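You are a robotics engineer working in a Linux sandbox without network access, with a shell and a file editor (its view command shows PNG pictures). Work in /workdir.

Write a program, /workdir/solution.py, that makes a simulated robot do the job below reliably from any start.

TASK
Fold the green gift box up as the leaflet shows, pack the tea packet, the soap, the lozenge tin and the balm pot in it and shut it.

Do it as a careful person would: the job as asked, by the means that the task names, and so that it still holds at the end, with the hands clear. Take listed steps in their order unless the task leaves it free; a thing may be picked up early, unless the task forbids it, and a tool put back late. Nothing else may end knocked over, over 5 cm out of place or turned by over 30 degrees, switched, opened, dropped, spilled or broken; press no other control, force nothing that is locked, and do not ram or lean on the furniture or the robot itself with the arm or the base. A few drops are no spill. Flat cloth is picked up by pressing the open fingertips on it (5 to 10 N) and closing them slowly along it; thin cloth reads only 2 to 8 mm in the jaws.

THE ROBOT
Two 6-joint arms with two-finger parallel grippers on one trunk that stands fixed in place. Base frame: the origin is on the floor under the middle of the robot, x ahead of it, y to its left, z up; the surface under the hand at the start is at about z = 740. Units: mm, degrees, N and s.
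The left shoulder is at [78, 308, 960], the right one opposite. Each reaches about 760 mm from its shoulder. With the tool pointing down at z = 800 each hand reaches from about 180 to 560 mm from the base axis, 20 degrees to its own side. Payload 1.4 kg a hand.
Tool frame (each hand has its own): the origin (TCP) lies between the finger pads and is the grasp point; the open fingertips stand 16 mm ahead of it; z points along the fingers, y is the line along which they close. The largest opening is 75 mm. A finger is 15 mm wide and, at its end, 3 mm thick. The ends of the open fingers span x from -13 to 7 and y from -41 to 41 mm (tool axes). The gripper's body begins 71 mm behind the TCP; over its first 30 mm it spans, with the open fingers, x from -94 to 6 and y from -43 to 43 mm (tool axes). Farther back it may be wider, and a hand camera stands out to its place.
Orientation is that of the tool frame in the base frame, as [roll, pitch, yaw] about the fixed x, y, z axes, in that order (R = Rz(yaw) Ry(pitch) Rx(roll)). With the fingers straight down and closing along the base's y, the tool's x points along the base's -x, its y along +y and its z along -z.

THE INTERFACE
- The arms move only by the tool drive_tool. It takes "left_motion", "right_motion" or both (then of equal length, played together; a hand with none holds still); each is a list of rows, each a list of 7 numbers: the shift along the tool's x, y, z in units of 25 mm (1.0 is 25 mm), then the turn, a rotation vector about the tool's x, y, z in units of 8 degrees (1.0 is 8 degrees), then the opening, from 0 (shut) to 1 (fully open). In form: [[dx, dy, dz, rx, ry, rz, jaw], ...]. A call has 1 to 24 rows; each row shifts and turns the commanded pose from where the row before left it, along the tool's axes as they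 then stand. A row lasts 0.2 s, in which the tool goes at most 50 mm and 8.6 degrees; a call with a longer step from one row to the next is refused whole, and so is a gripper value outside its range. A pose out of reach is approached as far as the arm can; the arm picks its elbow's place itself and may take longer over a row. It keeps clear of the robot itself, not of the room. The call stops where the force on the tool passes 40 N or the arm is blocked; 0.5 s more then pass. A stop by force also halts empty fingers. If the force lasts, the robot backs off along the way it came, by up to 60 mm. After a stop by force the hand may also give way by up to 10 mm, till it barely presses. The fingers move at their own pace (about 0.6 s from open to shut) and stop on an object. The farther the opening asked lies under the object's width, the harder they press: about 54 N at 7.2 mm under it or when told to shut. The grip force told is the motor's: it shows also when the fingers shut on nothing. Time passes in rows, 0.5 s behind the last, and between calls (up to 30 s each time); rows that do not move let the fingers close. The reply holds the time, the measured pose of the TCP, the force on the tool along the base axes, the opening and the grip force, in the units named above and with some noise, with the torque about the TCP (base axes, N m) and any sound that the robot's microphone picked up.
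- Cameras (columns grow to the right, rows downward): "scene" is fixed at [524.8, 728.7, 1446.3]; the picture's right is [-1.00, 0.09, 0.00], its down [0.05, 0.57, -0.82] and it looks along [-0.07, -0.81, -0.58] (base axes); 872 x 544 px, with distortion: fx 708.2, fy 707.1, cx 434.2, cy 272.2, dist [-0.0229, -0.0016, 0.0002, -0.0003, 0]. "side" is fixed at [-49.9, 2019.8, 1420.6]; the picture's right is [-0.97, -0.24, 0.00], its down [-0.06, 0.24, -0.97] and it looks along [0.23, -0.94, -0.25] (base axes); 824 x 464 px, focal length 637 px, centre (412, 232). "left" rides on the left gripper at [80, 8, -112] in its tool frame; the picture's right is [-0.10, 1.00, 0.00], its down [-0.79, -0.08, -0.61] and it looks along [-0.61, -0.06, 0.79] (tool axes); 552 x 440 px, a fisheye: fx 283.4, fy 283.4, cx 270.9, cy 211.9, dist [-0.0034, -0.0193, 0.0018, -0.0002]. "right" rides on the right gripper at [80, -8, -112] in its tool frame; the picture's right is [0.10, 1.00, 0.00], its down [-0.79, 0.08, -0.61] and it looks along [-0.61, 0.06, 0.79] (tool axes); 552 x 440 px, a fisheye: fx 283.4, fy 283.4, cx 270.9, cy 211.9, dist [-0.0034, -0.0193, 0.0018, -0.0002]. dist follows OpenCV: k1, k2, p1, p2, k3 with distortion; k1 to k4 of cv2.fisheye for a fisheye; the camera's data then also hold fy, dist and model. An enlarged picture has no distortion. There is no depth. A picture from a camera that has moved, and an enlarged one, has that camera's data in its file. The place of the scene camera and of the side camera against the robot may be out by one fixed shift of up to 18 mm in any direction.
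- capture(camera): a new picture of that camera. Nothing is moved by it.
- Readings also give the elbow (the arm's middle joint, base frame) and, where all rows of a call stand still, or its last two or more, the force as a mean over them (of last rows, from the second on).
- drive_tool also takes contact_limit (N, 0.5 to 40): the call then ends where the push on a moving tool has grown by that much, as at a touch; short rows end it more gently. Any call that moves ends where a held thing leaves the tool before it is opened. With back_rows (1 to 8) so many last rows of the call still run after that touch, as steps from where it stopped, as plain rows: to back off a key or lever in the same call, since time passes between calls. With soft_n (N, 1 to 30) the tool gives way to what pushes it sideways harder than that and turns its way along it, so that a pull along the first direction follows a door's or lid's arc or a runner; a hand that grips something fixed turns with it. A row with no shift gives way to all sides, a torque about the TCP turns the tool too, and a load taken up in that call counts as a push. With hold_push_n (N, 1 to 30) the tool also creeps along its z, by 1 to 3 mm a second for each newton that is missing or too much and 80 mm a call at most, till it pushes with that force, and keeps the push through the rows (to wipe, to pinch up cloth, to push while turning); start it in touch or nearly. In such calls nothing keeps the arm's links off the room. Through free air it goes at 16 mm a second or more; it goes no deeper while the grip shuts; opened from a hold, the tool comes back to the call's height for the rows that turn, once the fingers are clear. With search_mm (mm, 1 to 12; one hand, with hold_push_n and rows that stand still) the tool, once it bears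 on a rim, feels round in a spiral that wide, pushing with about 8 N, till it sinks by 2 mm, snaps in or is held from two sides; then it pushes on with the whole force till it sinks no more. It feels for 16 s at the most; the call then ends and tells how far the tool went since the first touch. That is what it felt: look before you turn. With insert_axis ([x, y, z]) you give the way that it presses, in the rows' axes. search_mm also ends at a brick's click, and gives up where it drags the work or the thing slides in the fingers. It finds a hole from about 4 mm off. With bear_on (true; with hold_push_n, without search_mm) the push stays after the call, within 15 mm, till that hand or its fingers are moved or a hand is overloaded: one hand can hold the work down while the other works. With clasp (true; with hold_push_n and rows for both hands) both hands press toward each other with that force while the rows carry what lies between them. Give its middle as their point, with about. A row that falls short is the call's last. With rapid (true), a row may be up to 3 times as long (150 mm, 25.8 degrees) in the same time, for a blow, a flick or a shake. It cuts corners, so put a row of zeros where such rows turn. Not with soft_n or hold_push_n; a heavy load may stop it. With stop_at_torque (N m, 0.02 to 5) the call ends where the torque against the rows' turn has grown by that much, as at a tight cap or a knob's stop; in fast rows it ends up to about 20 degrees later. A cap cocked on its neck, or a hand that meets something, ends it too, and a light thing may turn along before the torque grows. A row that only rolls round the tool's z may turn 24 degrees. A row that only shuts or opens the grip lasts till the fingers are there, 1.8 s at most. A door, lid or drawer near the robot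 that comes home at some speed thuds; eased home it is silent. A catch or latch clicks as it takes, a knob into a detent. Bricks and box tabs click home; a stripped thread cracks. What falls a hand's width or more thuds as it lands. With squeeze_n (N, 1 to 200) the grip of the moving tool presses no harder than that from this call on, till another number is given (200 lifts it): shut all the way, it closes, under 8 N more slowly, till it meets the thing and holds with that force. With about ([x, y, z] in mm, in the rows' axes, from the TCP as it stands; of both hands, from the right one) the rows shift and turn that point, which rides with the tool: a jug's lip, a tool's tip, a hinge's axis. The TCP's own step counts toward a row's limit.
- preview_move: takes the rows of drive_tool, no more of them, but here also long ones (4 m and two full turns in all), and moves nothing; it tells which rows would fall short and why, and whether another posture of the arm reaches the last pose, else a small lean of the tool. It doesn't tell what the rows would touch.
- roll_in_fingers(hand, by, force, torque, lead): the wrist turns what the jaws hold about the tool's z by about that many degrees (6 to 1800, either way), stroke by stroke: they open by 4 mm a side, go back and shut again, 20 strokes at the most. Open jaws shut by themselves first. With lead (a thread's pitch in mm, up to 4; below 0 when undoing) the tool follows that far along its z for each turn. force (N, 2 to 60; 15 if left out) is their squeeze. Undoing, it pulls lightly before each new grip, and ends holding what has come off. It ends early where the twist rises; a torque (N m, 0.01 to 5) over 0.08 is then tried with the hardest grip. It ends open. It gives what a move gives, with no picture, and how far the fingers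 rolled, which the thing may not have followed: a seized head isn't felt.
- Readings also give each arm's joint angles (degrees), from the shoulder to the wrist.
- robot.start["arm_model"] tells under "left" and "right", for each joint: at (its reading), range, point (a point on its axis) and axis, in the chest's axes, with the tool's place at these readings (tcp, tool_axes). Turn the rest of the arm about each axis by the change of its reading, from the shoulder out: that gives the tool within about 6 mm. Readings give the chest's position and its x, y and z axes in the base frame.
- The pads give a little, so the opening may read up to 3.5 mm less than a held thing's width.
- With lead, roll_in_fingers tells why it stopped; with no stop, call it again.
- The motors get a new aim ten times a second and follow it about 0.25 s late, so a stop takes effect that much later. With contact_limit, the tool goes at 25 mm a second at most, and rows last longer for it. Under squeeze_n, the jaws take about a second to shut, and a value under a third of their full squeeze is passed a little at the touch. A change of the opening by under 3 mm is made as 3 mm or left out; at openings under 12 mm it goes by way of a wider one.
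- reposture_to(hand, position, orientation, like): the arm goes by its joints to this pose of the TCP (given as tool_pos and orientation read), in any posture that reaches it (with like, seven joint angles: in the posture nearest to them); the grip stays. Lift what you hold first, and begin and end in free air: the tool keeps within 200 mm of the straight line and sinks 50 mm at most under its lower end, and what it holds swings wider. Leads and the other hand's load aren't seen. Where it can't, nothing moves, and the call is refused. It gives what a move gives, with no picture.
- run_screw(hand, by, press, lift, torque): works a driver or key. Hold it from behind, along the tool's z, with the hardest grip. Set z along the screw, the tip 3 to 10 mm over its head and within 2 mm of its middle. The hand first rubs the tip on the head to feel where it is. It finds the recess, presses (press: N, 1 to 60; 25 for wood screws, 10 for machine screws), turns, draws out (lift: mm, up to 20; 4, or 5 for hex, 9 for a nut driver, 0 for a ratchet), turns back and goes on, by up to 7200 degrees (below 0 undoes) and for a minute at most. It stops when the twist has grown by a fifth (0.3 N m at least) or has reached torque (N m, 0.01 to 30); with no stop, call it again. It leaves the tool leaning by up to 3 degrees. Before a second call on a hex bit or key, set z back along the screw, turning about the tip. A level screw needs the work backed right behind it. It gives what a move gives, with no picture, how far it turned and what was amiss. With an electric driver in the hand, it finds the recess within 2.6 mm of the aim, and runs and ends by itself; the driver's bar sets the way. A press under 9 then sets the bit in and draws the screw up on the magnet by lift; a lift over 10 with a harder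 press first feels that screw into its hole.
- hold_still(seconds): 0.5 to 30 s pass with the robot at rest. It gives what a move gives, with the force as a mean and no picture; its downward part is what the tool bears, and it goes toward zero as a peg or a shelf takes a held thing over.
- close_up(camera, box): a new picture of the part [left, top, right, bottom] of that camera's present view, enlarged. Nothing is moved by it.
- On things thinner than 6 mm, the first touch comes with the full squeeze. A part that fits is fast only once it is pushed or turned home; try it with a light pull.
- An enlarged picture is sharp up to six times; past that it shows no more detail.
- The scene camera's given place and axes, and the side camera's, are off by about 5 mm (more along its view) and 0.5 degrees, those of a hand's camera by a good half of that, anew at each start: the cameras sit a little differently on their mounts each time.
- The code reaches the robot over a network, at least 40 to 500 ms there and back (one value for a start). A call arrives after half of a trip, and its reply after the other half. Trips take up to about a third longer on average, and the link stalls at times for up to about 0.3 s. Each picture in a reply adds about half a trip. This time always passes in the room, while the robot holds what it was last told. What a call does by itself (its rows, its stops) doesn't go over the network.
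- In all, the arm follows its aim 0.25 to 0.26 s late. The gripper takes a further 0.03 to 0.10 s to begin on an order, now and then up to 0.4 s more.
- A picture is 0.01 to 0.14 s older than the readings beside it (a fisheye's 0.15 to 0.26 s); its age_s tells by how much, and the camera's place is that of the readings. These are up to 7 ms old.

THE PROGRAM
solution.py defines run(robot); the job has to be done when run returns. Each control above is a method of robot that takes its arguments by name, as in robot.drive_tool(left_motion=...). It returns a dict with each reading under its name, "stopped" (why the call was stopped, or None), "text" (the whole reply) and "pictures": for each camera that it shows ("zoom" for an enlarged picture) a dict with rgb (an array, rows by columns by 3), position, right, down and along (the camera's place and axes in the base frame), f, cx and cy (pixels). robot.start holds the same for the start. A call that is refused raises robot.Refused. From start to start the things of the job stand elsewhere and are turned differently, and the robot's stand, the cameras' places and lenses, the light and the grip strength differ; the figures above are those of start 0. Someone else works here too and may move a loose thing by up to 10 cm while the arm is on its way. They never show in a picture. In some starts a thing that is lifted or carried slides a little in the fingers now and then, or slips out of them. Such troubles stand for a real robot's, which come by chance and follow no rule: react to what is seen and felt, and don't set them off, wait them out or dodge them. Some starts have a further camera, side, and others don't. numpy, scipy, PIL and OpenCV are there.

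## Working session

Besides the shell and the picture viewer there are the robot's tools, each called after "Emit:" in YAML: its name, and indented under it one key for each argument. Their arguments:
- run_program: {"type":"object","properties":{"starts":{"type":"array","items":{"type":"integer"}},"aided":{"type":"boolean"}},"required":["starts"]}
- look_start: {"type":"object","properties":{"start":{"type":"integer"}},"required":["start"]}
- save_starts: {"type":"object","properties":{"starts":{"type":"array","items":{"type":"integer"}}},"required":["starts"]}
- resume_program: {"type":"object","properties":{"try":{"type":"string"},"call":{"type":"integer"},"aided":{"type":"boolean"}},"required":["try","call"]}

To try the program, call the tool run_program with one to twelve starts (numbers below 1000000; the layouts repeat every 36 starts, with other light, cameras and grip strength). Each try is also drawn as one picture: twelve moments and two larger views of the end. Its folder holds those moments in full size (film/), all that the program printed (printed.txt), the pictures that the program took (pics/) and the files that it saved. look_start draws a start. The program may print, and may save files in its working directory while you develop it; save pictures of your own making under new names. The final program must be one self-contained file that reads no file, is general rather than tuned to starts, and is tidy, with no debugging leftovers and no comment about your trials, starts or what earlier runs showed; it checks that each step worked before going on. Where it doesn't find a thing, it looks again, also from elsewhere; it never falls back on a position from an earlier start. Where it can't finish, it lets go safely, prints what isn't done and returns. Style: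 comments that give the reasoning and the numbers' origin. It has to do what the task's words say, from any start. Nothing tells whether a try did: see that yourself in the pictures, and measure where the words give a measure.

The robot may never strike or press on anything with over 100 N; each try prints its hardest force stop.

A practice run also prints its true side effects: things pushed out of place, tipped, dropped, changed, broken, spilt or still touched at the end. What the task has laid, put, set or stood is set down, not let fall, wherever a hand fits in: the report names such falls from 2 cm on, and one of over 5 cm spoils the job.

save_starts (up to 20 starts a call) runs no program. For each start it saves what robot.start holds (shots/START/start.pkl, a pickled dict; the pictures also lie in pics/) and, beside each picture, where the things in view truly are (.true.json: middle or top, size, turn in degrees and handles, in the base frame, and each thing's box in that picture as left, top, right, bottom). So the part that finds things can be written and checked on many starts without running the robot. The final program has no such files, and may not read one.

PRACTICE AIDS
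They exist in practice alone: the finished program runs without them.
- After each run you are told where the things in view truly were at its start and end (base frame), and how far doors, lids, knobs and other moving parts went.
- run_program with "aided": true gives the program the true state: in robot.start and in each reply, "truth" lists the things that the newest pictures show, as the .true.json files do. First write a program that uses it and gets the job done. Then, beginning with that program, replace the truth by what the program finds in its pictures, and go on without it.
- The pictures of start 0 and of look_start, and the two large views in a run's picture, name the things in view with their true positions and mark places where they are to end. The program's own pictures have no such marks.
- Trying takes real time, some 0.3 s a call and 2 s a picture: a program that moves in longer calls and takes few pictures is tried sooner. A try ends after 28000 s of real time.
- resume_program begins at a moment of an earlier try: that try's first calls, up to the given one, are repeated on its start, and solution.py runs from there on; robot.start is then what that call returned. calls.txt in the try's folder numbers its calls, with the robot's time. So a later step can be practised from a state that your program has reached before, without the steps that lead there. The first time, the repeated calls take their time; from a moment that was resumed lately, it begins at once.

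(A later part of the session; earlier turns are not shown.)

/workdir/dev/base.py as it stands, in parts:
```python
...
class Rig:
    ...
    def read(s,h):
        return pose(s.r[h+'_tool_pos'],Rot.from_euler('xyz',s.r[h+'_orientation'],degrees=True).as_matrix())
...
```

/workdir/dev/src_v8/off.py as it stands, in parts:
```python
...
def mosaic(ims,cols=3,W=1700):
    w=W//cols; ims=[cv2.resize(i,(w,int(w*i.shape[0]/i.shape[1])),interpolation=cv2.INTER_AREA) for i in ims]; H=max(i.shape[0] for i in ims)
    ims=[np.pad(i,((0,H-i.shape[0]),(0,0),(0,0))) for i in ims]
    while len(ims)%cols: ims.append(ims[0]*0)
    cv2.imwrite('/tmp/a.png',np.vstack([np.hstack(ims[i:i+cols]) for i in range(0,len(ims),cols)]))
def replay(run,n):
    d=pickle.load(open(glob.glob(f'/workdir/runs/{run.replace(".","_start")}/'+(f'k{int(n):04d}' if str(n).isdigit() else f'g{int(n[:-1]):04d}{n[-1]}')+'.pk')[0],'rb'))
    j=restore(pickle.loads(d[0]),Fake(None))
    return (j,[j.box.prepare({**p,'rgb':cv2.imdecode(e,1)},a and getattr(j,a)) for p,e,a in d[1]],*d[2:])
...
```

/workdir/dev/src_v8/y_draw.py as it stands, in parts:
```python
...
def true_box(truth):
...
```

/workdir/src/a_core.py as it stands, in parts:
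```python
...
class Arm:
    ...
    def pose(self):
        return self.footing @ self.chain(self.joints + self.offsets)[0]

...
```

View /tmp/a.png

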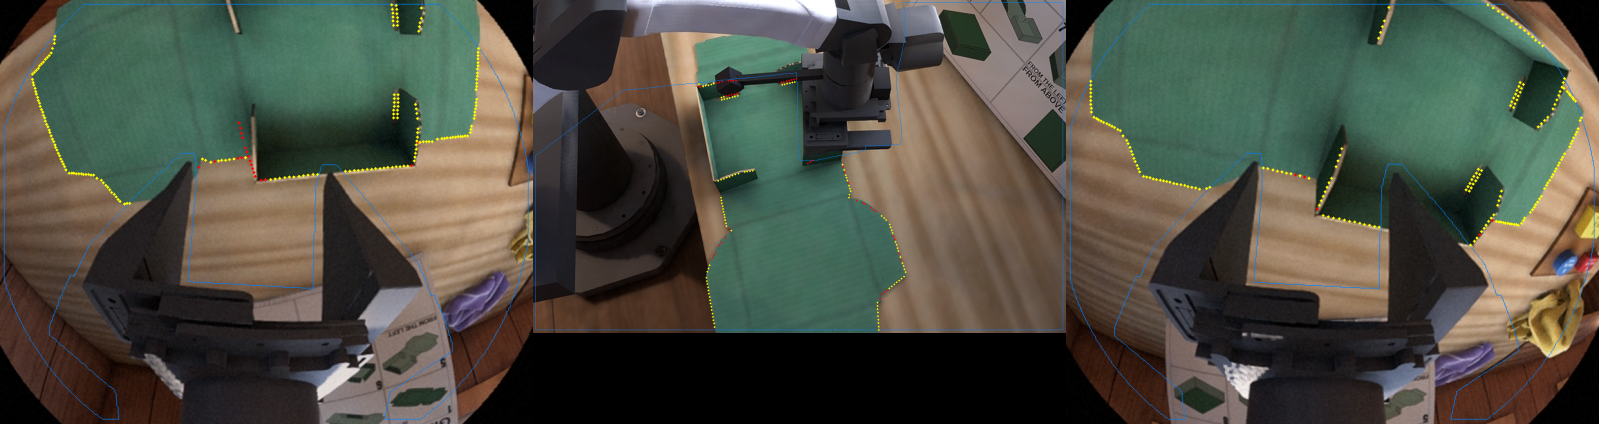

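```bash
cd /workdir/src && cat f_fold.py
```

```text
# --------------------------------------------------------------------------
# Folding
# --------------------------------------------------------------------------

def set_after(peak):
    """The angle that a crease keeps of the largest one it had: about half, and 0.6 if held there."""
    return max(0.0, 0.53 * (peak - 4))


def astride(fold, side):
    """Makes way points with one fingertip `foot` mm inside a crease and the other beyond it."""
    panel = PANELS[fold]
    # The fingers are wedges of 37 degrees: set upright, they pass between the ears, and the wings.
    aside = turn((0, -18 * abs(panel.out[1]), 0), TIP)

    def way(foot, tilt, width, press=0.0):
        standing = stand(panel.hinge + HALF * UP - foot * panel.out, panel.out, tilt, width, side, press)
        return standing._replace(pose=standing.pose @ aside)

    return way


# Which way the tool's y points where it matters: clear of the ears, and of the tuck.
SIDES = {"front": [1], "top": [1], "inner": [1], "right wing": [1], "left wing": [-1]}
# The tray's folds once the tabs are home, as measured on the folded box.
TRAY = {"front": 89.6, "top": 84, "inner": 96, "right side": 89.3, "left side": 89.3,
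        "right front ear": 90, "left front ear": 90}
# The same for the lid, which sinks until its wings stand on the base.
SHUT = {"back": 87.7, "lid": 94.8, "tuck": 85}
SPRUNG = {fold: set_after(90) for fold in ("back", "lid")}   # a lid that has not held


class Folder(Bench):
    """The ways of folding the card. Each ends with a look at what it has done."""

    def flap(self, fold):
        """A flap's length, and its angle to the table."""
        panel = PANELS[fold]
        if fold == "inner":
            return 47.5, self.box.angle("top") + self.box.angle("inner")
        if fold == "front":   # the finger meets the far crease of the wall's top
            return 53.0, self.box.angle("front") + 4
        return ((panel.outline - panel.hinge[:2]) @ panel.out[:2]).max(), self.box.angle(fold)

    def straddle(self, fold, foot, tilt):
        """Get the box to where the right hand can tilt astride a crease; gives its way maker."""
        ways = [astride(fold, side) for side in SIDES.get(fold, (1, -1))]
        return self.arrange({way: {self.right: [lifted(way(foot, 0, WIDE), 70), way(foot, 0, WIDE, 20),
                                                way(foot, tilt, 50, 20)]} for way in ways})

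    def see_flap(self, fold, angle, doubt):
        """Look at a flap that has been worked on; what hangs on it may have been bent too."""
        self.box.expect_place()
        for other in FOLDS:
            if fold in lineage(other) and other != "top":
                self.box.expect(other, doubt=8)
            elif "front" in lineage(fold) and "side" in other:   # the hand may have brushed them
                self.box.expect(other, doubt=5)
        self.box.expect(fold, angle, doubt)
        self.look(self.right, scene=True)

    def pinch(self, fold, most):
        """Turn a flap up, to `most` degrees, between a finger on its parent and one behind its edge.

        A low flap only comes up a little and slips off, but keeps a part of
        that, so each pinch gets a better hold than the one before.
        """
        arm, press, squeeze = self.right, 22.0, 14   # pressed harder than pulled, the inner fingertip stays put
        way = self.straddle(fold, 25, 32)
        length, start = self.flap(fold)
        edge = length * max(0, cos(start))
        low = start < 10   # then the outer fingertip has to bear on the table to catch the edge
        first = -2.5 if low else 2
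        foot = min(WIDE - edge - (6 if low else 3), 0.85 * length)
        wide = way(foot if low else min(foot, WIDE - edge - 15), first, WIDE)
        self.hover(arm, wide)
        self.land(arm, lifted(wide, 6))
        landed = way(foot, first, WIDE, press)
        landed = landed._replace(at=pad(-np.sign(landed.at[1]), 30)) if low else landed
        self.play(arm, lifted(landed, 4), *bearing(landed, press), speed=10)
        width, jaw = foot + edge, foot + edge - 32
        self.play(arm, way(foot, first, width, press)._replace(jaw=jaw, at=landed.at), squeeze_n=squeeze)
        # While the edge sticks to the pad, tilting the hand about the inner fingertip
        # turns the flap. Once it leads the hand by 50 degrees it slides, and the jaws shut.
        ways, tilt, lead = [way(foot, 4, width, press)._replace(jaw=jaw)], 4, start
        while tilt < 40 and (lead < 56 or tilt < 24):
            if not arm.reaches(placed(self.box.pose, way(foot, tilt + 4, width, press))):
                break
            tilt += 4
            lead = asin(min(0.95, sin(start - first) + foot * (sin(tilt) - sin(first)) / length))
            width = min(width, foot * cos(tilt) + length * cos(lead))
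            ways.append(way(foot, tilt, width - 4, press)._replace(jaw=jaw))
        self.play(arm, *ways)
        peak = tilt + lead
        if lead > 46 or (lead > 30 and arm.width < jaw + 2):
            # The card and the pads' give take 5 mm of the opening.
            least = np.clip(foot * cos(tilt) + length * cos(most - tilt) + 5, 9, max(9, arm.width))
            self.play(arm, *(way(foot, tilt, w, press) for w in np.linspace(arm.width, least, 8)[1:]), squeeze_n=20)
            peak = tilt + acos((arm.width - 5 - foot * cos(tilt)) / length)
        opening = np.linspace(arm.width, WIDE, int((WIDE - arm.width) / 15) + 2)
        self.play(arm, *(way(foot, tilt, w, 6) for w in opening), way(foot, tilt, WIDE),
                  lifted(way(foot - 8, tilt, WIDE), 15), lifted(way(20, tilt / 2, WIDE), length + 15),
                  lifted(way(foot, 0, WIDE), length + 50))
        kept = (start + set_after(peak)) / 2
        if fold == "inner":   # the stiffer crease next to it takes a sixth
            self.box.expect("top", kept / 6, 4)
            kept *= 5 / 6
        self.see_flap(fold, kept, 8 + abs(set_after(peak) - start) / 4)

    def flatten(self, fold, tilt, hold):
        """Lay a half raised flap over onto its parent, so that it springs back to upright.

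        The hand's `tilt` sets how low the outer fingertip holds it for `hold` seconds.
        """
        arm = self.right
        length, start = self.flap(fold)
        foot = length + 7
        way = self.straddle(fold, foot, 26)
        wide = way(min(foot, WIDE - length * cos(start) - 15), 6, WIDE)
        self.hover(arm, wide)
        self.land(arm, lifted(wide, 6))
        self.play(arm, lifted(way(foot, 8, WIDE), 4), *bearing(way(foot, 8, WIDE), 18), speed=10)
        self.play(arm, *(way(foot, 24, width, 18) for width in range(62, 19, -6)), squeeze_n=25)
        if tilt < 24:
            self.play(arm, way(foot, tilt, 22, 18), way(foot, tilt, 22, 18)._replace(at=TIP))
        self.rig.wait(hold)
        self.play(arm, way(foot, 24, 20, 10), *(way(foot, 24, width, 8) for width in range(30, 76, 9)),
                  way(foot, 16, WIDE), lifted(way(40, 12, WIDE), 20), lifted(way(40, 0, WIDE), length + 50))
        self.see_flap(fold, 90, 8)

    def fold_ear(self, fold, hold, release):
        """Take an ear by its faces and roll the wrist about its upright crease.

        It is held at 165 degrees for `hold` seconds, and let go at `release`
        degrees, since bending it back any farther would undo the crease.
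        """
        box, panel = self.box, PANELS[fold]
        inward = -np.sign(panel.hinge[0]) * X
        corner = -86.3 * inward + panel.hinge[1] * Y
        up = -down(inward, 90 - np.clip(box.angle(panel.parent), 87, 90))
        axis = up * np.cross(panel.out, inward)[2]
        length, start = self.flap(fold)
        # The wrist's range leaves one way round for each ear: the fingers' broad
        # side points to the tip of a right ear, and to the crease of a left one.
        ahead, radius, height = (-panel.out, 30, 22) if fold.startswith("right") else (panel.out, length - 4, 28)
        flat = hand(corner + height * up + radius * panel.out, np.cross(ahead, up), -up)

        def way(angle, jaw=0.0, press=0.0):
            # Pressing down through the ear keeps the box from turning along.
            pose = turn(axis * angle, corner) @ flat
            return Way(pose, jaw, -press * UP, apply(inv(pose), corner - panel.out * max(0, angle) * 0.3))

        keys = [lifted(way(start), 60), way(80), way(165, 0, 14)]
        arm = self.arrange({arm: {arm: keys} for arm in (self.right, self.left)})
        self.park(self.other(arm))
        self.hover(arm, way(start))
        start = box.angle(fold)
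        self.land(arm, way(start, 40))
        self.play(arm, way(start), squeeze_n=40)
        self.play(arm, *(way(angle, 0, 6 + angle / 20) for angle in np.linspace(start, 165, 14)))
        self.rig.wait(hold)
        self.play(arm, *(way(angle, 0, (angle - 70) / 8) for angle in np.linspace(150, release, 4)),
                  way(release), way(release, 30), way(release, 30),
                  lifted(way(release, 30), 45), lifted(way(release, WIDE), 80))
        box.expect_place(doubt=15)
        box.expect(panel.parent)
        box.expect(fold, 80, 20)
        self.look(arm, scene=True)
        self.park(self.left)

    def crease_top(self):
        """Crease the wall's top, which is too narrow to yield before the inner wall does.

        The fingertips clamp the 6 mm strip right at the table, like a folding brake, and tip it.
        """
        arm, press = self.right, 22.0
        way = self.straddle("top", 10, 40)
        self.hover(arm, way(18, 2, WIDE))
        self.land(arm, lifted(way(18, 2, WIDE), 6))
        self.play(arm, *bearing(way(18, 2, WIDE), press), speed=10)
        self.play(arm, way(18, 10, 50, press), way(18, 10, 30, press), squeeze_n=200)
        for hold in (0, 0, 0, 0, 3, 15):   # each round gains on the last, up to 105 degrees
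            self.play(arm, way(18, 0, 24, press), way(8, 0, 12, press), way(1, 0, 2, press)._replace(jaw=0), speed=6)
            self.play(arm, way(1, 40, 2, 14)._replace(jaw=0))
            self.rig.wait(hold + 0.5)
            self.play(arm, way(4, 15, 14), lifted(way(18, 0, 34), 3))
            self.play(arm, *bearing(way(18, 0, 34), press), speed=10)
        self.play(arm, way(18, 0, 34), lifted(way(15, 0, 60), 90), lifted(way(15, 0, WIDE), 100))
        self.box.expect("inner", 40)
        self.see_flap("top", 58, 1)

    def roll_front(self):
        """Stand the front wall up and roll the inner wall over the ears, with the left hand.

        One fingertip follows the wall's outside while the other leads the inner
        wall over and down; the right hand holds the base meanwhile.
        """
        left, right, box = self.left, self.right, self.box
        start = box.angle("front")

        def way(aside, front, radius, lean, width, force=(0, 0), off=2.0):
            at = pad(1, width)
            point = PANELS["front"].hinge + 10 * X - radius * down(Y, 90 - front) + off * down(Y, -front)
            # Leaning sideways gives the reach that is lost as the hand comes upright.
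            tilt = aside * np.clip(1 - lean / 30, 0, 1)
            pose = hand(point, -down(Y, lean + 90), down(Y, lean) * cos(tilt) - X * sin(tilt), at)
            return Way(pose, width, (0, *force), at)

        rolling = [(start, 85, 52, 52, (0, 0), 9), (start, 37, 52, 52, (0, 0), 9), (start + 5, 37, 52, 45),
                   (70, 37, 42, 45, (2, 0)), (90, 37, 30, 45, (4, 0)), (90, 37, 0, 42, (4, -2)),
                   (90, 26, 0, 31, (2, -4)), (90, 18, 0, 19, (1, -2))]
        leaving = [(90, 16, 0, 30, (0, 0), 12), (90, 70, 0, 50, (0, 0), 22), (70, 130, 20, WIDE, (0, 0), 22)]
        pin = stand(np.array([18, 30, HALF]), -Y, 30, 14, 1, 16)
        aside = self.arrange({aside: {left: [way(aside, *key) for key in rolling + leaving], right: [pin]}
                              for aside in (30, 40)})
        first, *rest = (way(aside, *key) for key in rolling)
        self.go(right, placed(box.pose, lifted(pin, 70)))
        self.land(right, lifted(pin, 8))
        self.play(right, *bearing(pin, 16))
        box.expect_place(doubt=4)
        self.hover(left, first, 40)   # the inner wall is hard to make out
        self.land(left, first)
        for step in rest:   # the pause after each lets the soft arm catch up
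            self.play(left, step, speed=12, squeeze_n=200)
        # Light strokes down the inner wall draw the tabs over the base and into their
        # slots. A hard squeeze would flatten the wall's top and lift them out.
        clicks = self.rig.clicks
        for lean, squeeze in ((0, 8), (-8, 8), (-8, 8), (-12, 10), (-8, 12), (-12, 16), (-8, 8)):
            if self.rig.clicks < clicks + 2:
                loose = way(aside, 90, 18, lean, 20, off=5 - lean / 2)
                shut = way(aside, 90, 18, lean, 8 - lean / 2, off=1 - lean / 2)._replace(jaw=0)
                self.play(left, loose, speed=12)
                self.play(left, shut, shut, shut, squeeze_n=squeeze)
                # The push is eased before the fingers open, or they would shoot down on the base.
                self.play(left, *(shut._replace(force=-push * UP) for push in (22, 22, 22, 22, 22, 10)))
                self.play(left, shut._replace(jaw=20, force=-10 * UP), loose._replace(force=-8 * UP), loose)
        self.play(left, *(way(aside, *key) for key in leaving), speed=15, squeeze_n=200)
        self.play(right, lifted(pin, 0), lifted(pin, 60))
        self.park(right)
        box.expect_place()
        box.watch_creases("front", "top")
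        box.outcomes = [TRAY, {"front": 50, "inner": 55}]   # held, or sprung open again
        self.look(left, scene=True)
        self.park(left)
        if box.angle("front") > 80:
            self.press_tabs()
        else:   # green against green, these two do not show
            box.expect("top", 58)
            box.expect("inner", 55)

    def press_tabs(self):
        """Press on the wall's top: it takes about 25 N to click the tabs into their slots."""
        arm = self.right
        end = np.array([-2.5, 0, 14.8])   # the middle of the fingers' ends, which slope by 12 degrees
        ways = {side: Way(hand((0, -72, WALL + 2), side * X, -UP, end) @ turn((0, 12, 0), end), 3, -28 * UP, end)
                for side in (1, -1)}
        way = ways[self.arrange({side: {arm: [lifted(way, 40), way]} for side, way in ways.items()})]
        self.hover(arm, way)
        self.land(arm, lifted(way, 8))
        self.play(arm, *bearing(way, 28), way, way)
        self.play(arm, lifted(way, 0), lifted(way._replace(jaw=WIDE), 60))
        self.box.expect_place(doubt=4)
        self.look(arm, scene=True)

    def crease_back(self):
        """Break the crease of the back wall by tipping the empty tray over it.

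        Otherwise a push on the lid would bend only the lid's own crease.
        """
        arm, hinge = self.right, PANELS["back"].hinge
        first = hand((0, -72.6, 24), -Y, down(-X, 33))

        def way(angle, jaw=0.0):
            pose = turn(-X * angle, hinge) @ first
            return Way(pose, jaw, -1.5 * sin(angle) * UP, apply(inv(pose), hinge))

        self.arrange({"back": {arm: [lifted(way(0), 60), way(0), way(40), way(78)]}})
        self.hover(arm, way(0))
        self.land(arm, way(0, 45))
        self.play(arm, way(0), squeeze_n=30)
        tipping = [way(angle) for angle in np.linspace(0, 78, 12)]
        self.play(arm, *tipping)
        self.rig.wait(8)
        self.play(arm, *tipping[::-1], way(0), way(0, 45), way(0, 45), lifted(way(0, 45), 50), lifted(way(0, WIDE), 90))
        self.box.expect_place(doubt=10)
        self.box.expect("back", 32, 10)   # the lid's weight takes a few degrees
        self.box.expect("lid")
        self.look(arm, scene=True)

    def shut_lid(self):
        """Wipe the back wall and the lid over with the right hand; the left leads the tuck in."""
        left, right, box = self.left, self.right, self.box

        def finger(y, z, lean, push=0.0):
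            return Way(hand((0, y, z), -Y, down(Y, lean)), 3, push * Y)

        def wiper(back, lid, radius=62, push=0.0, pull=0.0, off=0.0):
            # One fingertip is on the lid, `radius` from its crease; the other trails
            # it to the middle of the back wall and holds that upright.
            angles = [{"back": back, "lid": lid}.get(fold, 0) for fold in FOLDS]
            pose = panel_poses(np.eye(4), angles)[NAMES.index("lid")]
            point = apply(pose, PANELS["lid"].hinge + (0, radius, -2 - off))
            span = (0, 77, 32) - point
            lean = min(50, heading(span[1], -span[2]) % 360)
            width = np.clip(min(np.linalg.norm(span), (point[2] - 30) / sin(lean)), 3, WIDE)
            at = pad(1, width)
            tool = hand(point, down(-Y, lean + 90), down(-Y, lean) * cos(25) - X * sin(25), at)
            return Way(tool, width, pose[:3, 2] * push - pull * Y, at)

        back, lid = box.angle("back"), box.angle("lid")
        keys = [(back, lid, 120, 0, 0, 20), (back + 5, lid, 120, 0.3, 0, 0), (85, lid, 95, 1, 0, 0),
                (90, max(25, lid), 65, 1.6, 0, 0), (90, max(52, lid), 62, 1.8, 0, 0), (90, 66, 62, 1.8, 0.5, 0)]
        behind, fence = wiper(back, lid, 185, off=20), finger(-80, 25, 45)
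        # The side of the finger takes the tuck's edge along its arc, over the front wall.
        top = 72 + 0.7 * max(0, 50 - box.angle("tuck"))
        leading = [finger(y, z, 20, push) for y, z, push in (
            (-108, top, 0), (-101, top - 1, 0), (-94, top - 2, 0.2), (-88, 68, 0.5), (-82, 66, 1),
            (-76, 63, 1.5), (-70, 62, 2), (-65, 61, 2.5), (-60, 61, 3))]
        leaving = [wiper(90, 45, 90, off=25), wiper(45, 40, 160, off=30)]
        self.arrange({"lid": {right: [behind, wiper(90, 90), *leaving, *(wiper(*key) for key in keys)],
                              left: [fence, leading[-1]]}})
        self.park(left)
        self.go(right, placed(box.pose, behind))
        self.land(right, wiper(*keys[0]))
        self.hover(left, finger(-102, 25, 45))
        self.land(left, finger(-102, 25, 45))
        self.play(left, fence, speed=10)   # it keeps the box from sliding away
        box.watch_creases("back", "lid", "right side", "left side")
        for fold, angle in SPRUNG.items():   # from here on the hands have to clear an upright lid
            box.expect(fold, angle, 15)
        box.expect("tuck", doubt=12)
        for a, b in zip(keys, keys[1:]):
            self.play(right, *(wiper(*key) for key in np.linspace(a, b, 5)[1:]), speed=12)
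        self.play(left, finger(-120, 35, 45), finger(-115, top, 20))
        self.rig.settle(left)
        for lefts, rights in (
                (leading, [wiper(90, 68, 62, 1.8, pull) for pull in np.linspace(0.5, 2, 9)]),
                ([finger(-62, 56, 20, 3)], [wiper(90, lid, 62, lid / 4 - 15, 2) for lid in np.linspace(68, 82, 6)]),
                ([finger(-70, 56, 20, 1), finger(-95, 60, 20)], [wiper(90, 85, 62, 5, 1.5)])):
            self.rig.move_both({left: [placed(box.pose, way) for way in lefts],
                                right: [placed(box.pose, way) for way in rights]}, speed=8)
        self.play(right, wiper(90, 90, 62, 6, 1.5), wiper(90, 90, 62, 10, 1.5), speed=8)
        self.rig.wait(15)   # the creases settle, and then the tuck's friction holds the lid
        free = wiper(90, 90)._replace(pose=shift(0, 10, 8) @ wiper(90, 90).pose)
        # The hand goes back the way it came, since the lid may follow it.
        self.play(right, wiper(90, 90), free, *leaving)
        self.play(left, finger(-110, 130, 30)._replace(jaw=WIDE))
        self.park(right)
        box.expect_place(doubt=10)
        box.outcomes = [SHUT, SPRUNG]
        self.look(left, scene=True)
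```

```bash
cd /workdir/src && ./lg 075.56 | cut -c1-3500; ./lg 075.68 560 9999| cut -c1-2500
```

```text
== 075_start56; 8 NOTE right hand row 12 (row 12: the arm would meet the robot's body; short by 6.0 mm and 7.0 degrees) J 9 -16 144 42 86 -12; 19 room [(0, -112), (90, 803), (177, 466), (-90, 36)]; 19 ls p19 p33; >296,-168,183; 61 NOTE stopped in row 8 (right hand): at 40 N J 39 23 142 -15 109 -54; 42 pinch ls !! stopped in row 8 (right hand): the force on t; 68 ls p73; >315,-184,166; 81 ls f88; >348,-182,171; 102 rs p23 p50 p73; >347,-162,169; 149 rs f89; >342,-210,168; 175 fold_ear rfe rfe:88; >289,-328,178; 196 fold_ear lfe lfe:92; >312,-505,168; 223 fold_ear rbe rbe:95; >272,-401,152; 247 fold_ear lbe lbe:94; >312,-538,167; 273 inn p=; >268,-571,148; 315 NOTE right hand row 8 (row 8: the arm would meet the robot's body; short by 8.0 mm and 2.0 degrees) J -43 26 128 8 63 -1; 296 pinch inn !! a hand fell short of its way; >275,-570,150; 343 NOTE right hand row 8 (row 8: the arm would meet the robot's body; short by 7.0 mm and 2.0 degrees) J -43 27 127 10 62 -2; 322 pinch inn !! a hand fell short of its way; 357 NOTE right hand row 6 (row 6: the arm would meet the robot's body; short by 7.0 mm and 2.0 degrees) J -41 25 128 9 69 -2; 349 pinch inn !! a hand fell short of its way; >278,-570,152; 382 NOTE right hand row 6 (row 6: the arm would meet the robot's body; short by 5.0 mm and 1.0 degrees) J -41 26 127 11 66 -4; 363 pinch inn !! a hand fell short of its way; 388 inn p15 p= p= p= p= p= p=; TROUBLE it did not come right in 12 tries; end 483 749.3 real 1201

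== 075_start68; 563 rw f97; 576 tuc p24; >319,-15,226; 588 tuc p56; >345,-14,221; 613 crease_back bac:31; 639 pack tea packet; 667 pack soap; 693 pack lozenge tin !! the lozenge tin lies out of this hand's reach; >335,-32,222; 706 pack lozenge tin !! the lozenge tin lies out of this hand's reach; 736 pack lozenge tin !! the lozenge tin lies out of this hand's reach; 750 pack lozenge tin !! the lozenge tin lies out of this hand's reach; 765 pack lozenge tin !! the lozenge tin lies out of this hand's reach; 780 pack lozenge tin !! the lozenge tin lies out of this hand's reach; TROUBLE it did not come right in 6 tries; end 795 1203.5 real 1955
```

```bash
cd /workdir/src && sed -n '/^class Arm/,$p' a_core.py; ./l2 075.68 690 735; ls ../runs/075_start56 | grep -v "\.pk"; ls ../runs/075_start56/film
```

```text
class Arm:
    """One arm: its kinematics, its errors, and what it was last told."""

    JOINTS = [0, 1, 3, 4, 5, 6]   # the third of the seven readings is always zero
    # Nm per radian, from the joints' lag against the force read while pressing:
    # 80 and 10 in the motors, less a tenth for the links' own give.
    STIFFNESS = np.array([73.0, 73, 72, 9.5, 8.8, 8.8])
    # Degrees by which friction leaves each joint short of its command.
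    FRICTION = np.array([0.2, 0.35, 0.3, 0.3, 0.2, 0.25])
    # Facing ahead with the upper arm upright and the hand straight down.
    SQUARE = np.array([0.0, 0, 90, 90, 90, 0])

    def __init__(self, name, start):
        self.name = name
        model = start["arm_model"][name]
        chest = np.round(start["chest position"])
        self.home = np.array(model["at"])[self.JOINTS]
        self.limits = np.array(model["range"], float)[self.JOINTS].T
        self.limits[0, 2] = 24   # the elbow is straight at 14; keep some bend in hand
        self.limits[1, 3] = 81   # the wrist may meet its stop 7 degrees before the given one
        self.points = np.array(model["point"])[self.JOINTS] + chest
        self.axes = unit(np.array(model["axis"])[self.JOINTS])
        self.tool = frame(*model["tool_axes"], np.array(model["tcp"]) + chest)
        tool, (_, shoulder, elbow, wrist, cross, _), axes = self.chain(self.SQUARE)
        self.mirror = np.sign(axes[0, 2])   # the left arm's joints count the other way round
        self.shoulder = shoulder - self.points[0]
        self.links = np.linalg.norm(elbow - shoulder), np.linalg.norm(wrist - elbow), wrist[2] - cross[2]
        self.crook = heading(*(wrist - elbow)[::2])
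        self.cross = apply(inv(tool), wrist - UP * self.links[2])   # where the last two axes meet
        self.offsets = np.zeros(6)   # true joint angles less their readings
        self.footing = np.eye(4)     # what is left of the error beside those
        self.note(start)
        self.restart()
        self.jaw = min(WIDE, self.width)

    def chain(self, joints):
        """The tool's pose, and a point and the direction of each joint's axis."""
        pose, points, axes = np.eye(4), [], []
        for point, axis, angle in zip(self.points, self.axes, joints - self.home):
            points.append(apply(pose, point))
            axes.append(pose[:3, :3] @ axis)
            pose = pose @ turn(axis * angle, point)
        return pose @ self.tool, np.array(points), np.array(axes)

    def solve(self, pose):
        """Joint angles for a pose, or for a stack of them, whatever their limits.

        Beyond the arm's length the elbow's angle falls on by a degree per millimetre.
        """
        upper, fore, drop = self.links
        x, y, z = (pose[..., :3, :3] @ self.cross + pose[..., :3, 3] - self.points[0]).T
        facing = heading(x, y)
        ahead = Rotation.from_rotvec(np.multiply.outer(-facing, UP), degrees=True)
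        pitch, lean, roll = (ahead * Rotation.from_matrix(pose[..., :3, :3] * [-1, 1, -1])
                             ).as_euler("YXZ", degrees=True).T
        out = np.hypot(x, y) + drop * sin(pitch) - self.shoulder[0]
        up = z + drop * cos(pitch) - self.shoulder[2]
        span = np.hypot(out, up)
        bend = acos((span ** 2 - upper ** 2 - fore ** 2) / (2 * upper * fore))
        elbow = bend + self.crook - np.maximum(0, span - upper - fore)
        bend = np.maximum(bend, self.limits[0, 2] - self.crook)
        lift = heading(up, out) - heading(upper + fore * cos(bend), fore * sin(bend))
        return np.stack([self.mirror * facing, lift, elbow, pitch - lift - bend - self.crook + 180,
                         90 - self.mirror * lean, -self.mirror * roll], -1)

    def note(self, reply):
        """Take in the readings of a reply."""
        self.reading = shift(*reply[self.name + "_tool_pos"])
        self.reading[:3, :3] = Rotation.from_euler(
            "xyz", reply[self.name + "_orientation"], degrees=True).as_matrix()
        self.joints = self.solve(self.reading)
        self.width = reply[self.name + "_gripper_width"]
        self.grip = reply[self.name + "_finger_force"]
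        self.force = np.array(reply[self.name + "_wrist_force"])

    def restart(self):
        """At the start and after a stop the commanded pose is the measured one."""
        self.command = self.reading
        self.drag = np.zeros(6)   # the friction that the command makes up for
        self.way = Way(self.pose)

    def level_with(self, part):
        """At rest in free air: put that part of the tool's lag down to the command.

        Rows are relative and the command itself is never told, so this both
        keeps the reckoning of it true and makes the next move take out the lag.
        """
        self.command = between(self.command, self.chain(self.joints + self.drag)[0], part)

    @property
    def pose(self):
        return self.footing @ self.chain(self.joints + self.offsets)[0]

    def posture(self, pose):
        """The joints' readings at which the tool truly has a pose."""
        return self.solve(inv(self.footing) @ pose) - self.offsets

    def levers(self, way):
        """Each joint's torque (N m) per newton along each axis."""
        pose, points, axes = self.chain(self.solve(way.pose))
        return np.cross(axes, apply(pose, way.at) - points) / 1000

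    def strain(self, way):
        """The joints are springs: degrees to command beyond their place for a force."""
        return np.degrees(self.levers(way) @ way.force / self.STIFFNESS)

    def slack(self, poses, load=None):
        """About how many millimetres the tool could stray from each pose within the arm's limits.

        These bind the command, which under the force of a way point `load` lies beyond the pose.
        """
        joints, strain = self.posture(poses), 0.0
        if load:
            strain, bent = self.strain(load), self.solve(load.pose)
            poses = poses @ inv(self.chain(bent)[0]) @ self.chain(bent + strain)[0]
        margins = np.minimum(joints + np.minimum(strain, 0) - self.limits[0],
                             self.limits[1] - joints - np.maximum(strain, 0))
        margins[..., 2] -= 12   # a nearly straight elbow's friction is read as a large force
        # What the gripper's body and its camera keep from the beam that bears the
        # shoulders: fitted to the answers of preview_move.
        trunk = [np.linalg.norm(np.maximum(0, np.abs(poses[..., :2, :] @ part) - (60, 373)), axis=-1) - least
                 for part, least in (((-40, 0, -70, 1), 183), ((80, 0, -112, 1), 128))]
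        return np.min([(margins * [3, 3, 1, 3, 3, 3]).min(-1), *trunk], 0)

    def reaches(self, *ways):
        return all(self.slack(way.pose, way) > 3 for way in ways)

    def outward(self, point):
        """The level direction from this arm's shoulder to a point."""
        return unit((point - self.points[0]) * [1, 1, 0])

    def aim(self, way):
        """Go on to a way point; gives the pose to command for it."""
        joints = self.posture(way.pose)
        self.drag = np.clip(self.drag + joints - self.posture(self.way.pose), -self.FRICTION, self.FRICTION)
        self.way, self.jaw = way, way.jaw
        return self.chain(np.clip(joints + self.strain(way) + self.drag, *self.limits))[0]

    def steps(self, ways, speed, spin):
        """Way points one row apart, at most `speed` mm and `spin` degrees."""
        last, steps = self.way._replace(jaw=self.jaw), []
        for way in ways:
            way = way._replace(jaw=last.jaw if way.jaw is None else way.jaw)
            far, angle = gap(last.pose, way.pose)
            # The joints take up a load at different paces: over 6 N a row the tip skids.
            push = np.linalg.norm(np.subtract(way.force, last.force))
            count = max(1, int(np.ceil(max(far / speed, angle / spin, push / 6) - 1e-6)))
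            for part in np.arange(1, count + 1) / count:
                steps.append(Way(between(last.pose, way.pose, part), *(
                    np.multiply(a, 1 - part) + np.multiply(b, part) for a, b in zip(last[1:], way[1:]))))
            last = way
        return steps


class Rig:
    """Moves the arms along paths given as true poses."""

    def __init__(self, robot):
        self.robot = robot
        self.left, self.right = (Arm(name, robot.start) for name in ("left", "right"))
        self.arms = (self.left, self.right)
        self.clicks = 0   # as heard by the microphone

    def note(self, reply):
        for arm in self.arms:
            arm.note(reply)
        self.clicks += reply["text"].count("click")

    def wait(self, seconds):
        self.note(self.robot.hold_still(seconds=seconds))

    def move(self, arm, *ways, **options):
        self.move_both({arm: ways}, **options)

    def move_both(self, paths, speed=40.0, spin=8.0, holding=False, **options):
        """Play the arms' paths together; a stop is a setback."""
        steps = {arm: arm.steps(ways, speed, spin) for arm, ways in paths.items()}
        rows, step_of_row = {arm: [] for arm in paths}, []
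        for index in range(max(map(len, steps.values()))):
            aims = {arm: arm.aim(ways[min(index, len(ways) - 1)]) for arm, ways in steps.items()}
            # The interface refuses rows of over 50 mm or 8.6 degrees.
            parts = 1 + int(max(np.divide(gap(arm.command, aims[arm]), (49, 8.5)).max()
                                for arm in paths))
            step_of_row += [index] * parts
            for arm in paths:
                for left in range(parts, 0, -1):
                    pose = between(arm.command, aims[arm], 1 / left)
                    step, arm.command = inv(arm.command) @ pose, pose
                    row = np.r_[step[:3, 3] / 25, turn_of(step) / 8, np.clip(arm.jaw / WIDE, 0, 1)]
                    rows[arm].append(row.tolist())
        for first in range(0, len(step_of_row), 24):
            motions = {arm.name + "_motion": rows[arm][first:first + 24] for arm in paths}
            reply = self.robot.drive_tool(**motions, **options)
            self.note(reply)
            if reply["stopped"] or "out of reach" in reply["text"]:
                idle = {arm: [arm.way] for arm in self.arms if np.any(arm.way.force)}
                for arm in self.arms:
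                    arm.restart()
                slip = re.search(r"row (\d+).*left the tool", reply["text"])
                if holding or not slip:
                    raise Setback(reply["stopped"] or "a hand fell short of its way")
                # Card that gives way between the fingers is told as lost, too.
                done = step_of_row[:first + int(slip[1])][-1] + 1
                rest = {arm: ways[done:] or ways[-1:] for arm, ways in steps.items()}
                return self.move_both({**idle, **rest}, speed, spin, **options)

    def settle(self, arm, **options):
        """In free air: take out what the tool still lies off its way point."""
        for _ in range(3):
            if gap(arm.pose, arm.way.pose)[0] < 1.5:
                return
            arm.level_with(0.75)   # the rest may be friction, which changes sign
            self.move(arm, arm.way, **options)

    def route(self, arm, goal, height):
        """From rest in free air: way points up to `height`, across and down to the goal."""
        arm.level_with(1.0)
        ends = [shift(0, 0, max(0.0, height - pose[2, 3])) @ pose for pose in (arm.way.pose, goal.pose)]
        here, there = map(arm.solve, ends)
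        ways = [Way(ends[0])] if ends[0][2, 3] > arm.way.pose[2, 3] + 1 else []
        # Turning as the joints would keeps the wrist's roll within its range.
        count = 1 + int(np.abs(there - here).max() / 40)
        for part in np.arange(1, count + 1) / count:
            pose = arm.chain(here + (there - here) * part)[0]
            if ends[0][2, :3] @ ends[1][2, :3] > cos(3):   # equally tilted ends: a load stays level
                up = pose[:3, :3] @ ends[1][2, :3]
                pose = turn(unit(np.cross(up, UP)) * acos(up[2])) @ pose
            pose[:3, 3] = between(*ends, part)[:3, 3]
            ways.append(Way(pose, goal.jaw))
        return ways + [goal]



== 075_start68
691  look l  219/261 348 -10 221  
693  look soap 30 [0.58, 0.74, 0.18, 0.58, 0.48, 0.36] [3.8 2.8] 0
699  look lozenge tin 30 [0.63, 0.57, 0.36] [6.  2.9] -1
693 pack lozenge tin !! the lozenge tin lies out of this hand's reach
706  look rs  429/509 375 -40 242  
710  look lozenge tin 380 [0.53, 0.56, 0.41] [6.1 3. ] -2
713  look r  113/124 375 -40 242  
725  look rs  375/420 341 -29 222  
710 carry 339,-27,222 | 335 -32 222 bac:15
729  look lozenge tin 30 [0.42, 0.43, 0.39] [6.2 2.3] -1
706 pack lozenge tin !! the lozenge tin lies out of this hand's reach
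TROUBLE it did not come right in 6 tries
end 795 1203.5 real 1955
calls.txt
film
film.png
log.txt
pics
printed.txt
solution.py
00_0s.png
01_29s.png
02_54s.png
03_90s.png
04_131s.png
05_168s.png
06_233s.png
07_292s.png
08_416s.png
09_583s.png
10_648s.png
11_750s.png
```

```bash
cd /workdir/src && cat t7.py; cat > /tmp/v.py <<'E'
exec(open('off.py').read())
R='/workdir/runs/075_start'
ims=[cv2.imread(f) for f in [R+'56/film/00_0s.png',R+'56/film/11_750s.png',sorted(glob.glob(R+'68/film/*'))[0]]]
for n in('693s','699l','729l'):
    j,ps,t,*_=replay('075.68',n); ims.append(np.uint8(ps[0].rgb[:,:,::-1])); a=ps[0].arm
    print(a.name,a.pose[:3,3],a.joints,[(x['name'][:4],x['centre'],x['yaw']) for x in t if 'box' not in x['name']],true_box(t))
mosaic(ims,3,1500)
E
python3 /tmp/v.py; grep room ../runs/075_start68/log.txt
```

```text
# plan-only walk through all steps on the saved starts
from off import *
class Stop(Exception): pass
_arr=Bench.arrange
def arrange(self,*needs):
    t=time.time(); self.moved=''; k=_arr(self,*needs); s=self.slack(self.box.pose[None],needs[0][k])[0]
    raise Stop(f'{s:.0f}{self.moved}'+(f'{k[0].name[0]}{k[1]}' if isinstance(k,tuple) else ''))
Bench.arrange=arrange
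def mv(self,goal,*a): self.box.expect_place(goal); self.moved+='>(%d,%d,%d)'%tuple(self.box.state[:3]%[1e9,-1e9,360])
Bench.slide=Bench.carry=mv
for n in('park','view','look'): setattr(Bench,n,lambda *a,**k:None)
for i in map(int,sys.argv[1:]):
    st,th=shot(i); j=Job(Fake(st)); j.box.capture=lambda arm=None:j.box.prepare(st['pictures']['scene']); j.box.latest=[]; T={t['name']:t for t in th}
    j.locate=lambda *g:j.lying.update({x.name:shift(*T[x.name]['centre'][:2],BOARD)@turn(UP*T[x.name]['yaw']) for x in g})
    j.survey(); out=[]; t0=time.time()
    def do(tag,f,*a,**ang):
        try: f(*a)
        except Stop as e: out.append(f'{tag}:{e}')
        for k,v in ang.items(): j.box.expect(k.replace('_',' '),v)
    for s in[p.split()[0] for p in j.pair('side')]: do(s[0]+'s',j.pinch,s+' side',135,**{s+'_side':60}); do('f',j.flatten,s+' side',24,1,**{s+'_side':84})
    for e in('right front','left front','right back','left back'): do('ear',j.fold_ear,e+' ear',1,90,**{e+' ear':88})
    do('inn',j.pinch,'inner',100,inner=45,top=10); do('top',j.crease_top,top=50); do('fro',j.pinch,'front',90,front=45); do('roll',j.roll_front,**TRAY); do('tab',j.press_tabs)
    for s in[p.split()[0] for p in j.pair('wing')]: do(s[0]+'w',j.pinch,s+' wing',135,**{s+'_wing':60}); do('f',j.flatten,s+' wing',4,1,**{s+'_wing':98})
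    do('tuc',j.pinch,'tuck',110,tuck=55); do('tip',j.crease_back,back=32)
    for g in GOODS: do(g.name[0],j.pack,g); del j.lying[g.name]
    do('shut',j.shut_lid)
    print(i,[(round(heading(*l[:2])),round(l[3])) for l in (*j.rims,*j.bounds)],*[o for o in out if '>' in o or int(re.search(r':(-?\d+)',o)[1])<6 or o[1]==':' and o[0]!='f'],f'{time.time()-t0:.0f}s',flush=True)
left [367.5  37.7 850.1] [  34.6   40.8   79.3   71.6   61.5 -107.7] [('tea ', [341.0, -52.0, 752.0], 41.0), ('soap', [352.0, 28.0, 752.0], 41.0), ('loze', [612.0, 69.0, 757.0], -139.0), ('balm', [538.0, 9.0, 757.0], -141.0)] [345.8 -13.8 221. ]
19 room [(-49, -122), (41, 460), (122, 515), (-139, 362)]Traceback (most recent call last):
  File "/tmp/v.py", line 6, in <module>
    print(a.name,a.pose[:3,3],a.joints,[(x['name'][:4],x['centre'],x['yaw']) for x in t if 'box' not in x['name']],true_box(t))
                                                                   ~^^^^^^^
KeyError: 'yaw'
```

View /tmp/a.png

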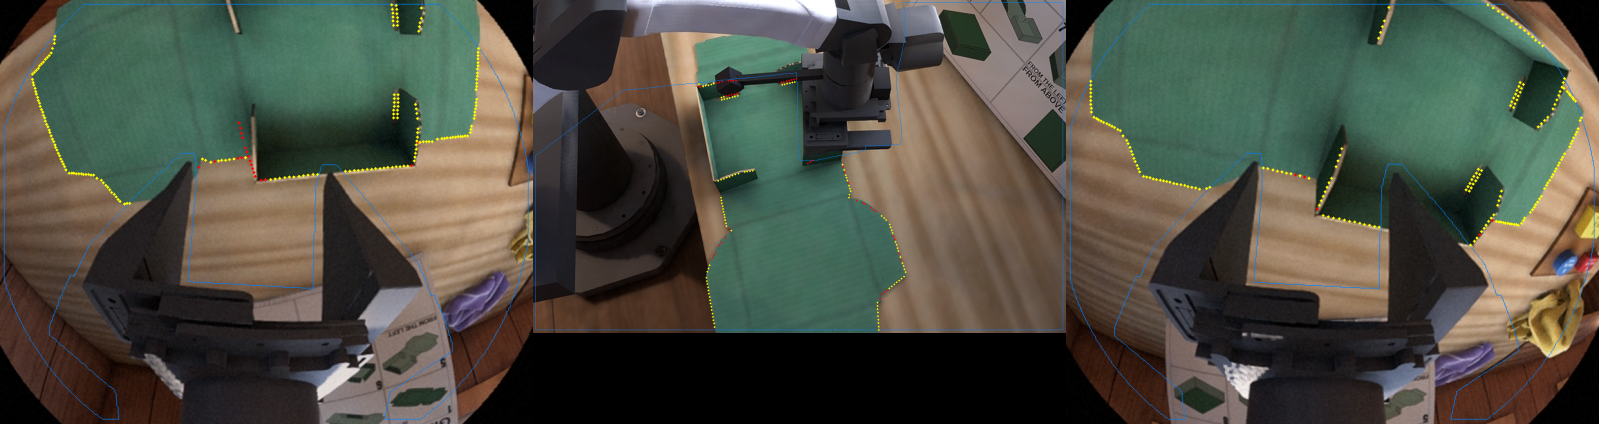

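```bash
cd /workdir/src && sed -i "s/x\['centre'\],x\['yaw'\]/x.get('centre')/" /tmp/v.py && python3 /tmp/v.py | tail -2
```

```text
right [564.9  37.9 819.5] [32.6 74.9 23.5 53.1 83.6 -9.5] [('tea ', [378.0, -80.0, 752.0]), ('soap', [361.0, -1.0, 752.0]), ('loze', [622.0, 79.0, 757.0]), ('balm', [548.0, 17.0, 757.0]), ('good', [558.0, 81.0, 744.0]), ('yell', [755.0, -31.0, 774.0])] [369.9 -42.3 242.1]
left [580.2  94.2 835.6] [ 26.3  74.2  20.9  72.8 117.5  62.3] [('tea ', [331.0, -69.0, 752.0]), ('soap', [341.0, 10.0, 752.0]), ('loze', [622.0, 79.0, 757.0]), ('balm', [548.0, 17.0, 757.0]), ('good', [558.0, 81.0, 744.0]), ('yell', [755.0, -31.0, 774.0]), ('leaf', [476.0, -427.0, 873.0])] [335.1 -31.9 222.1]
```

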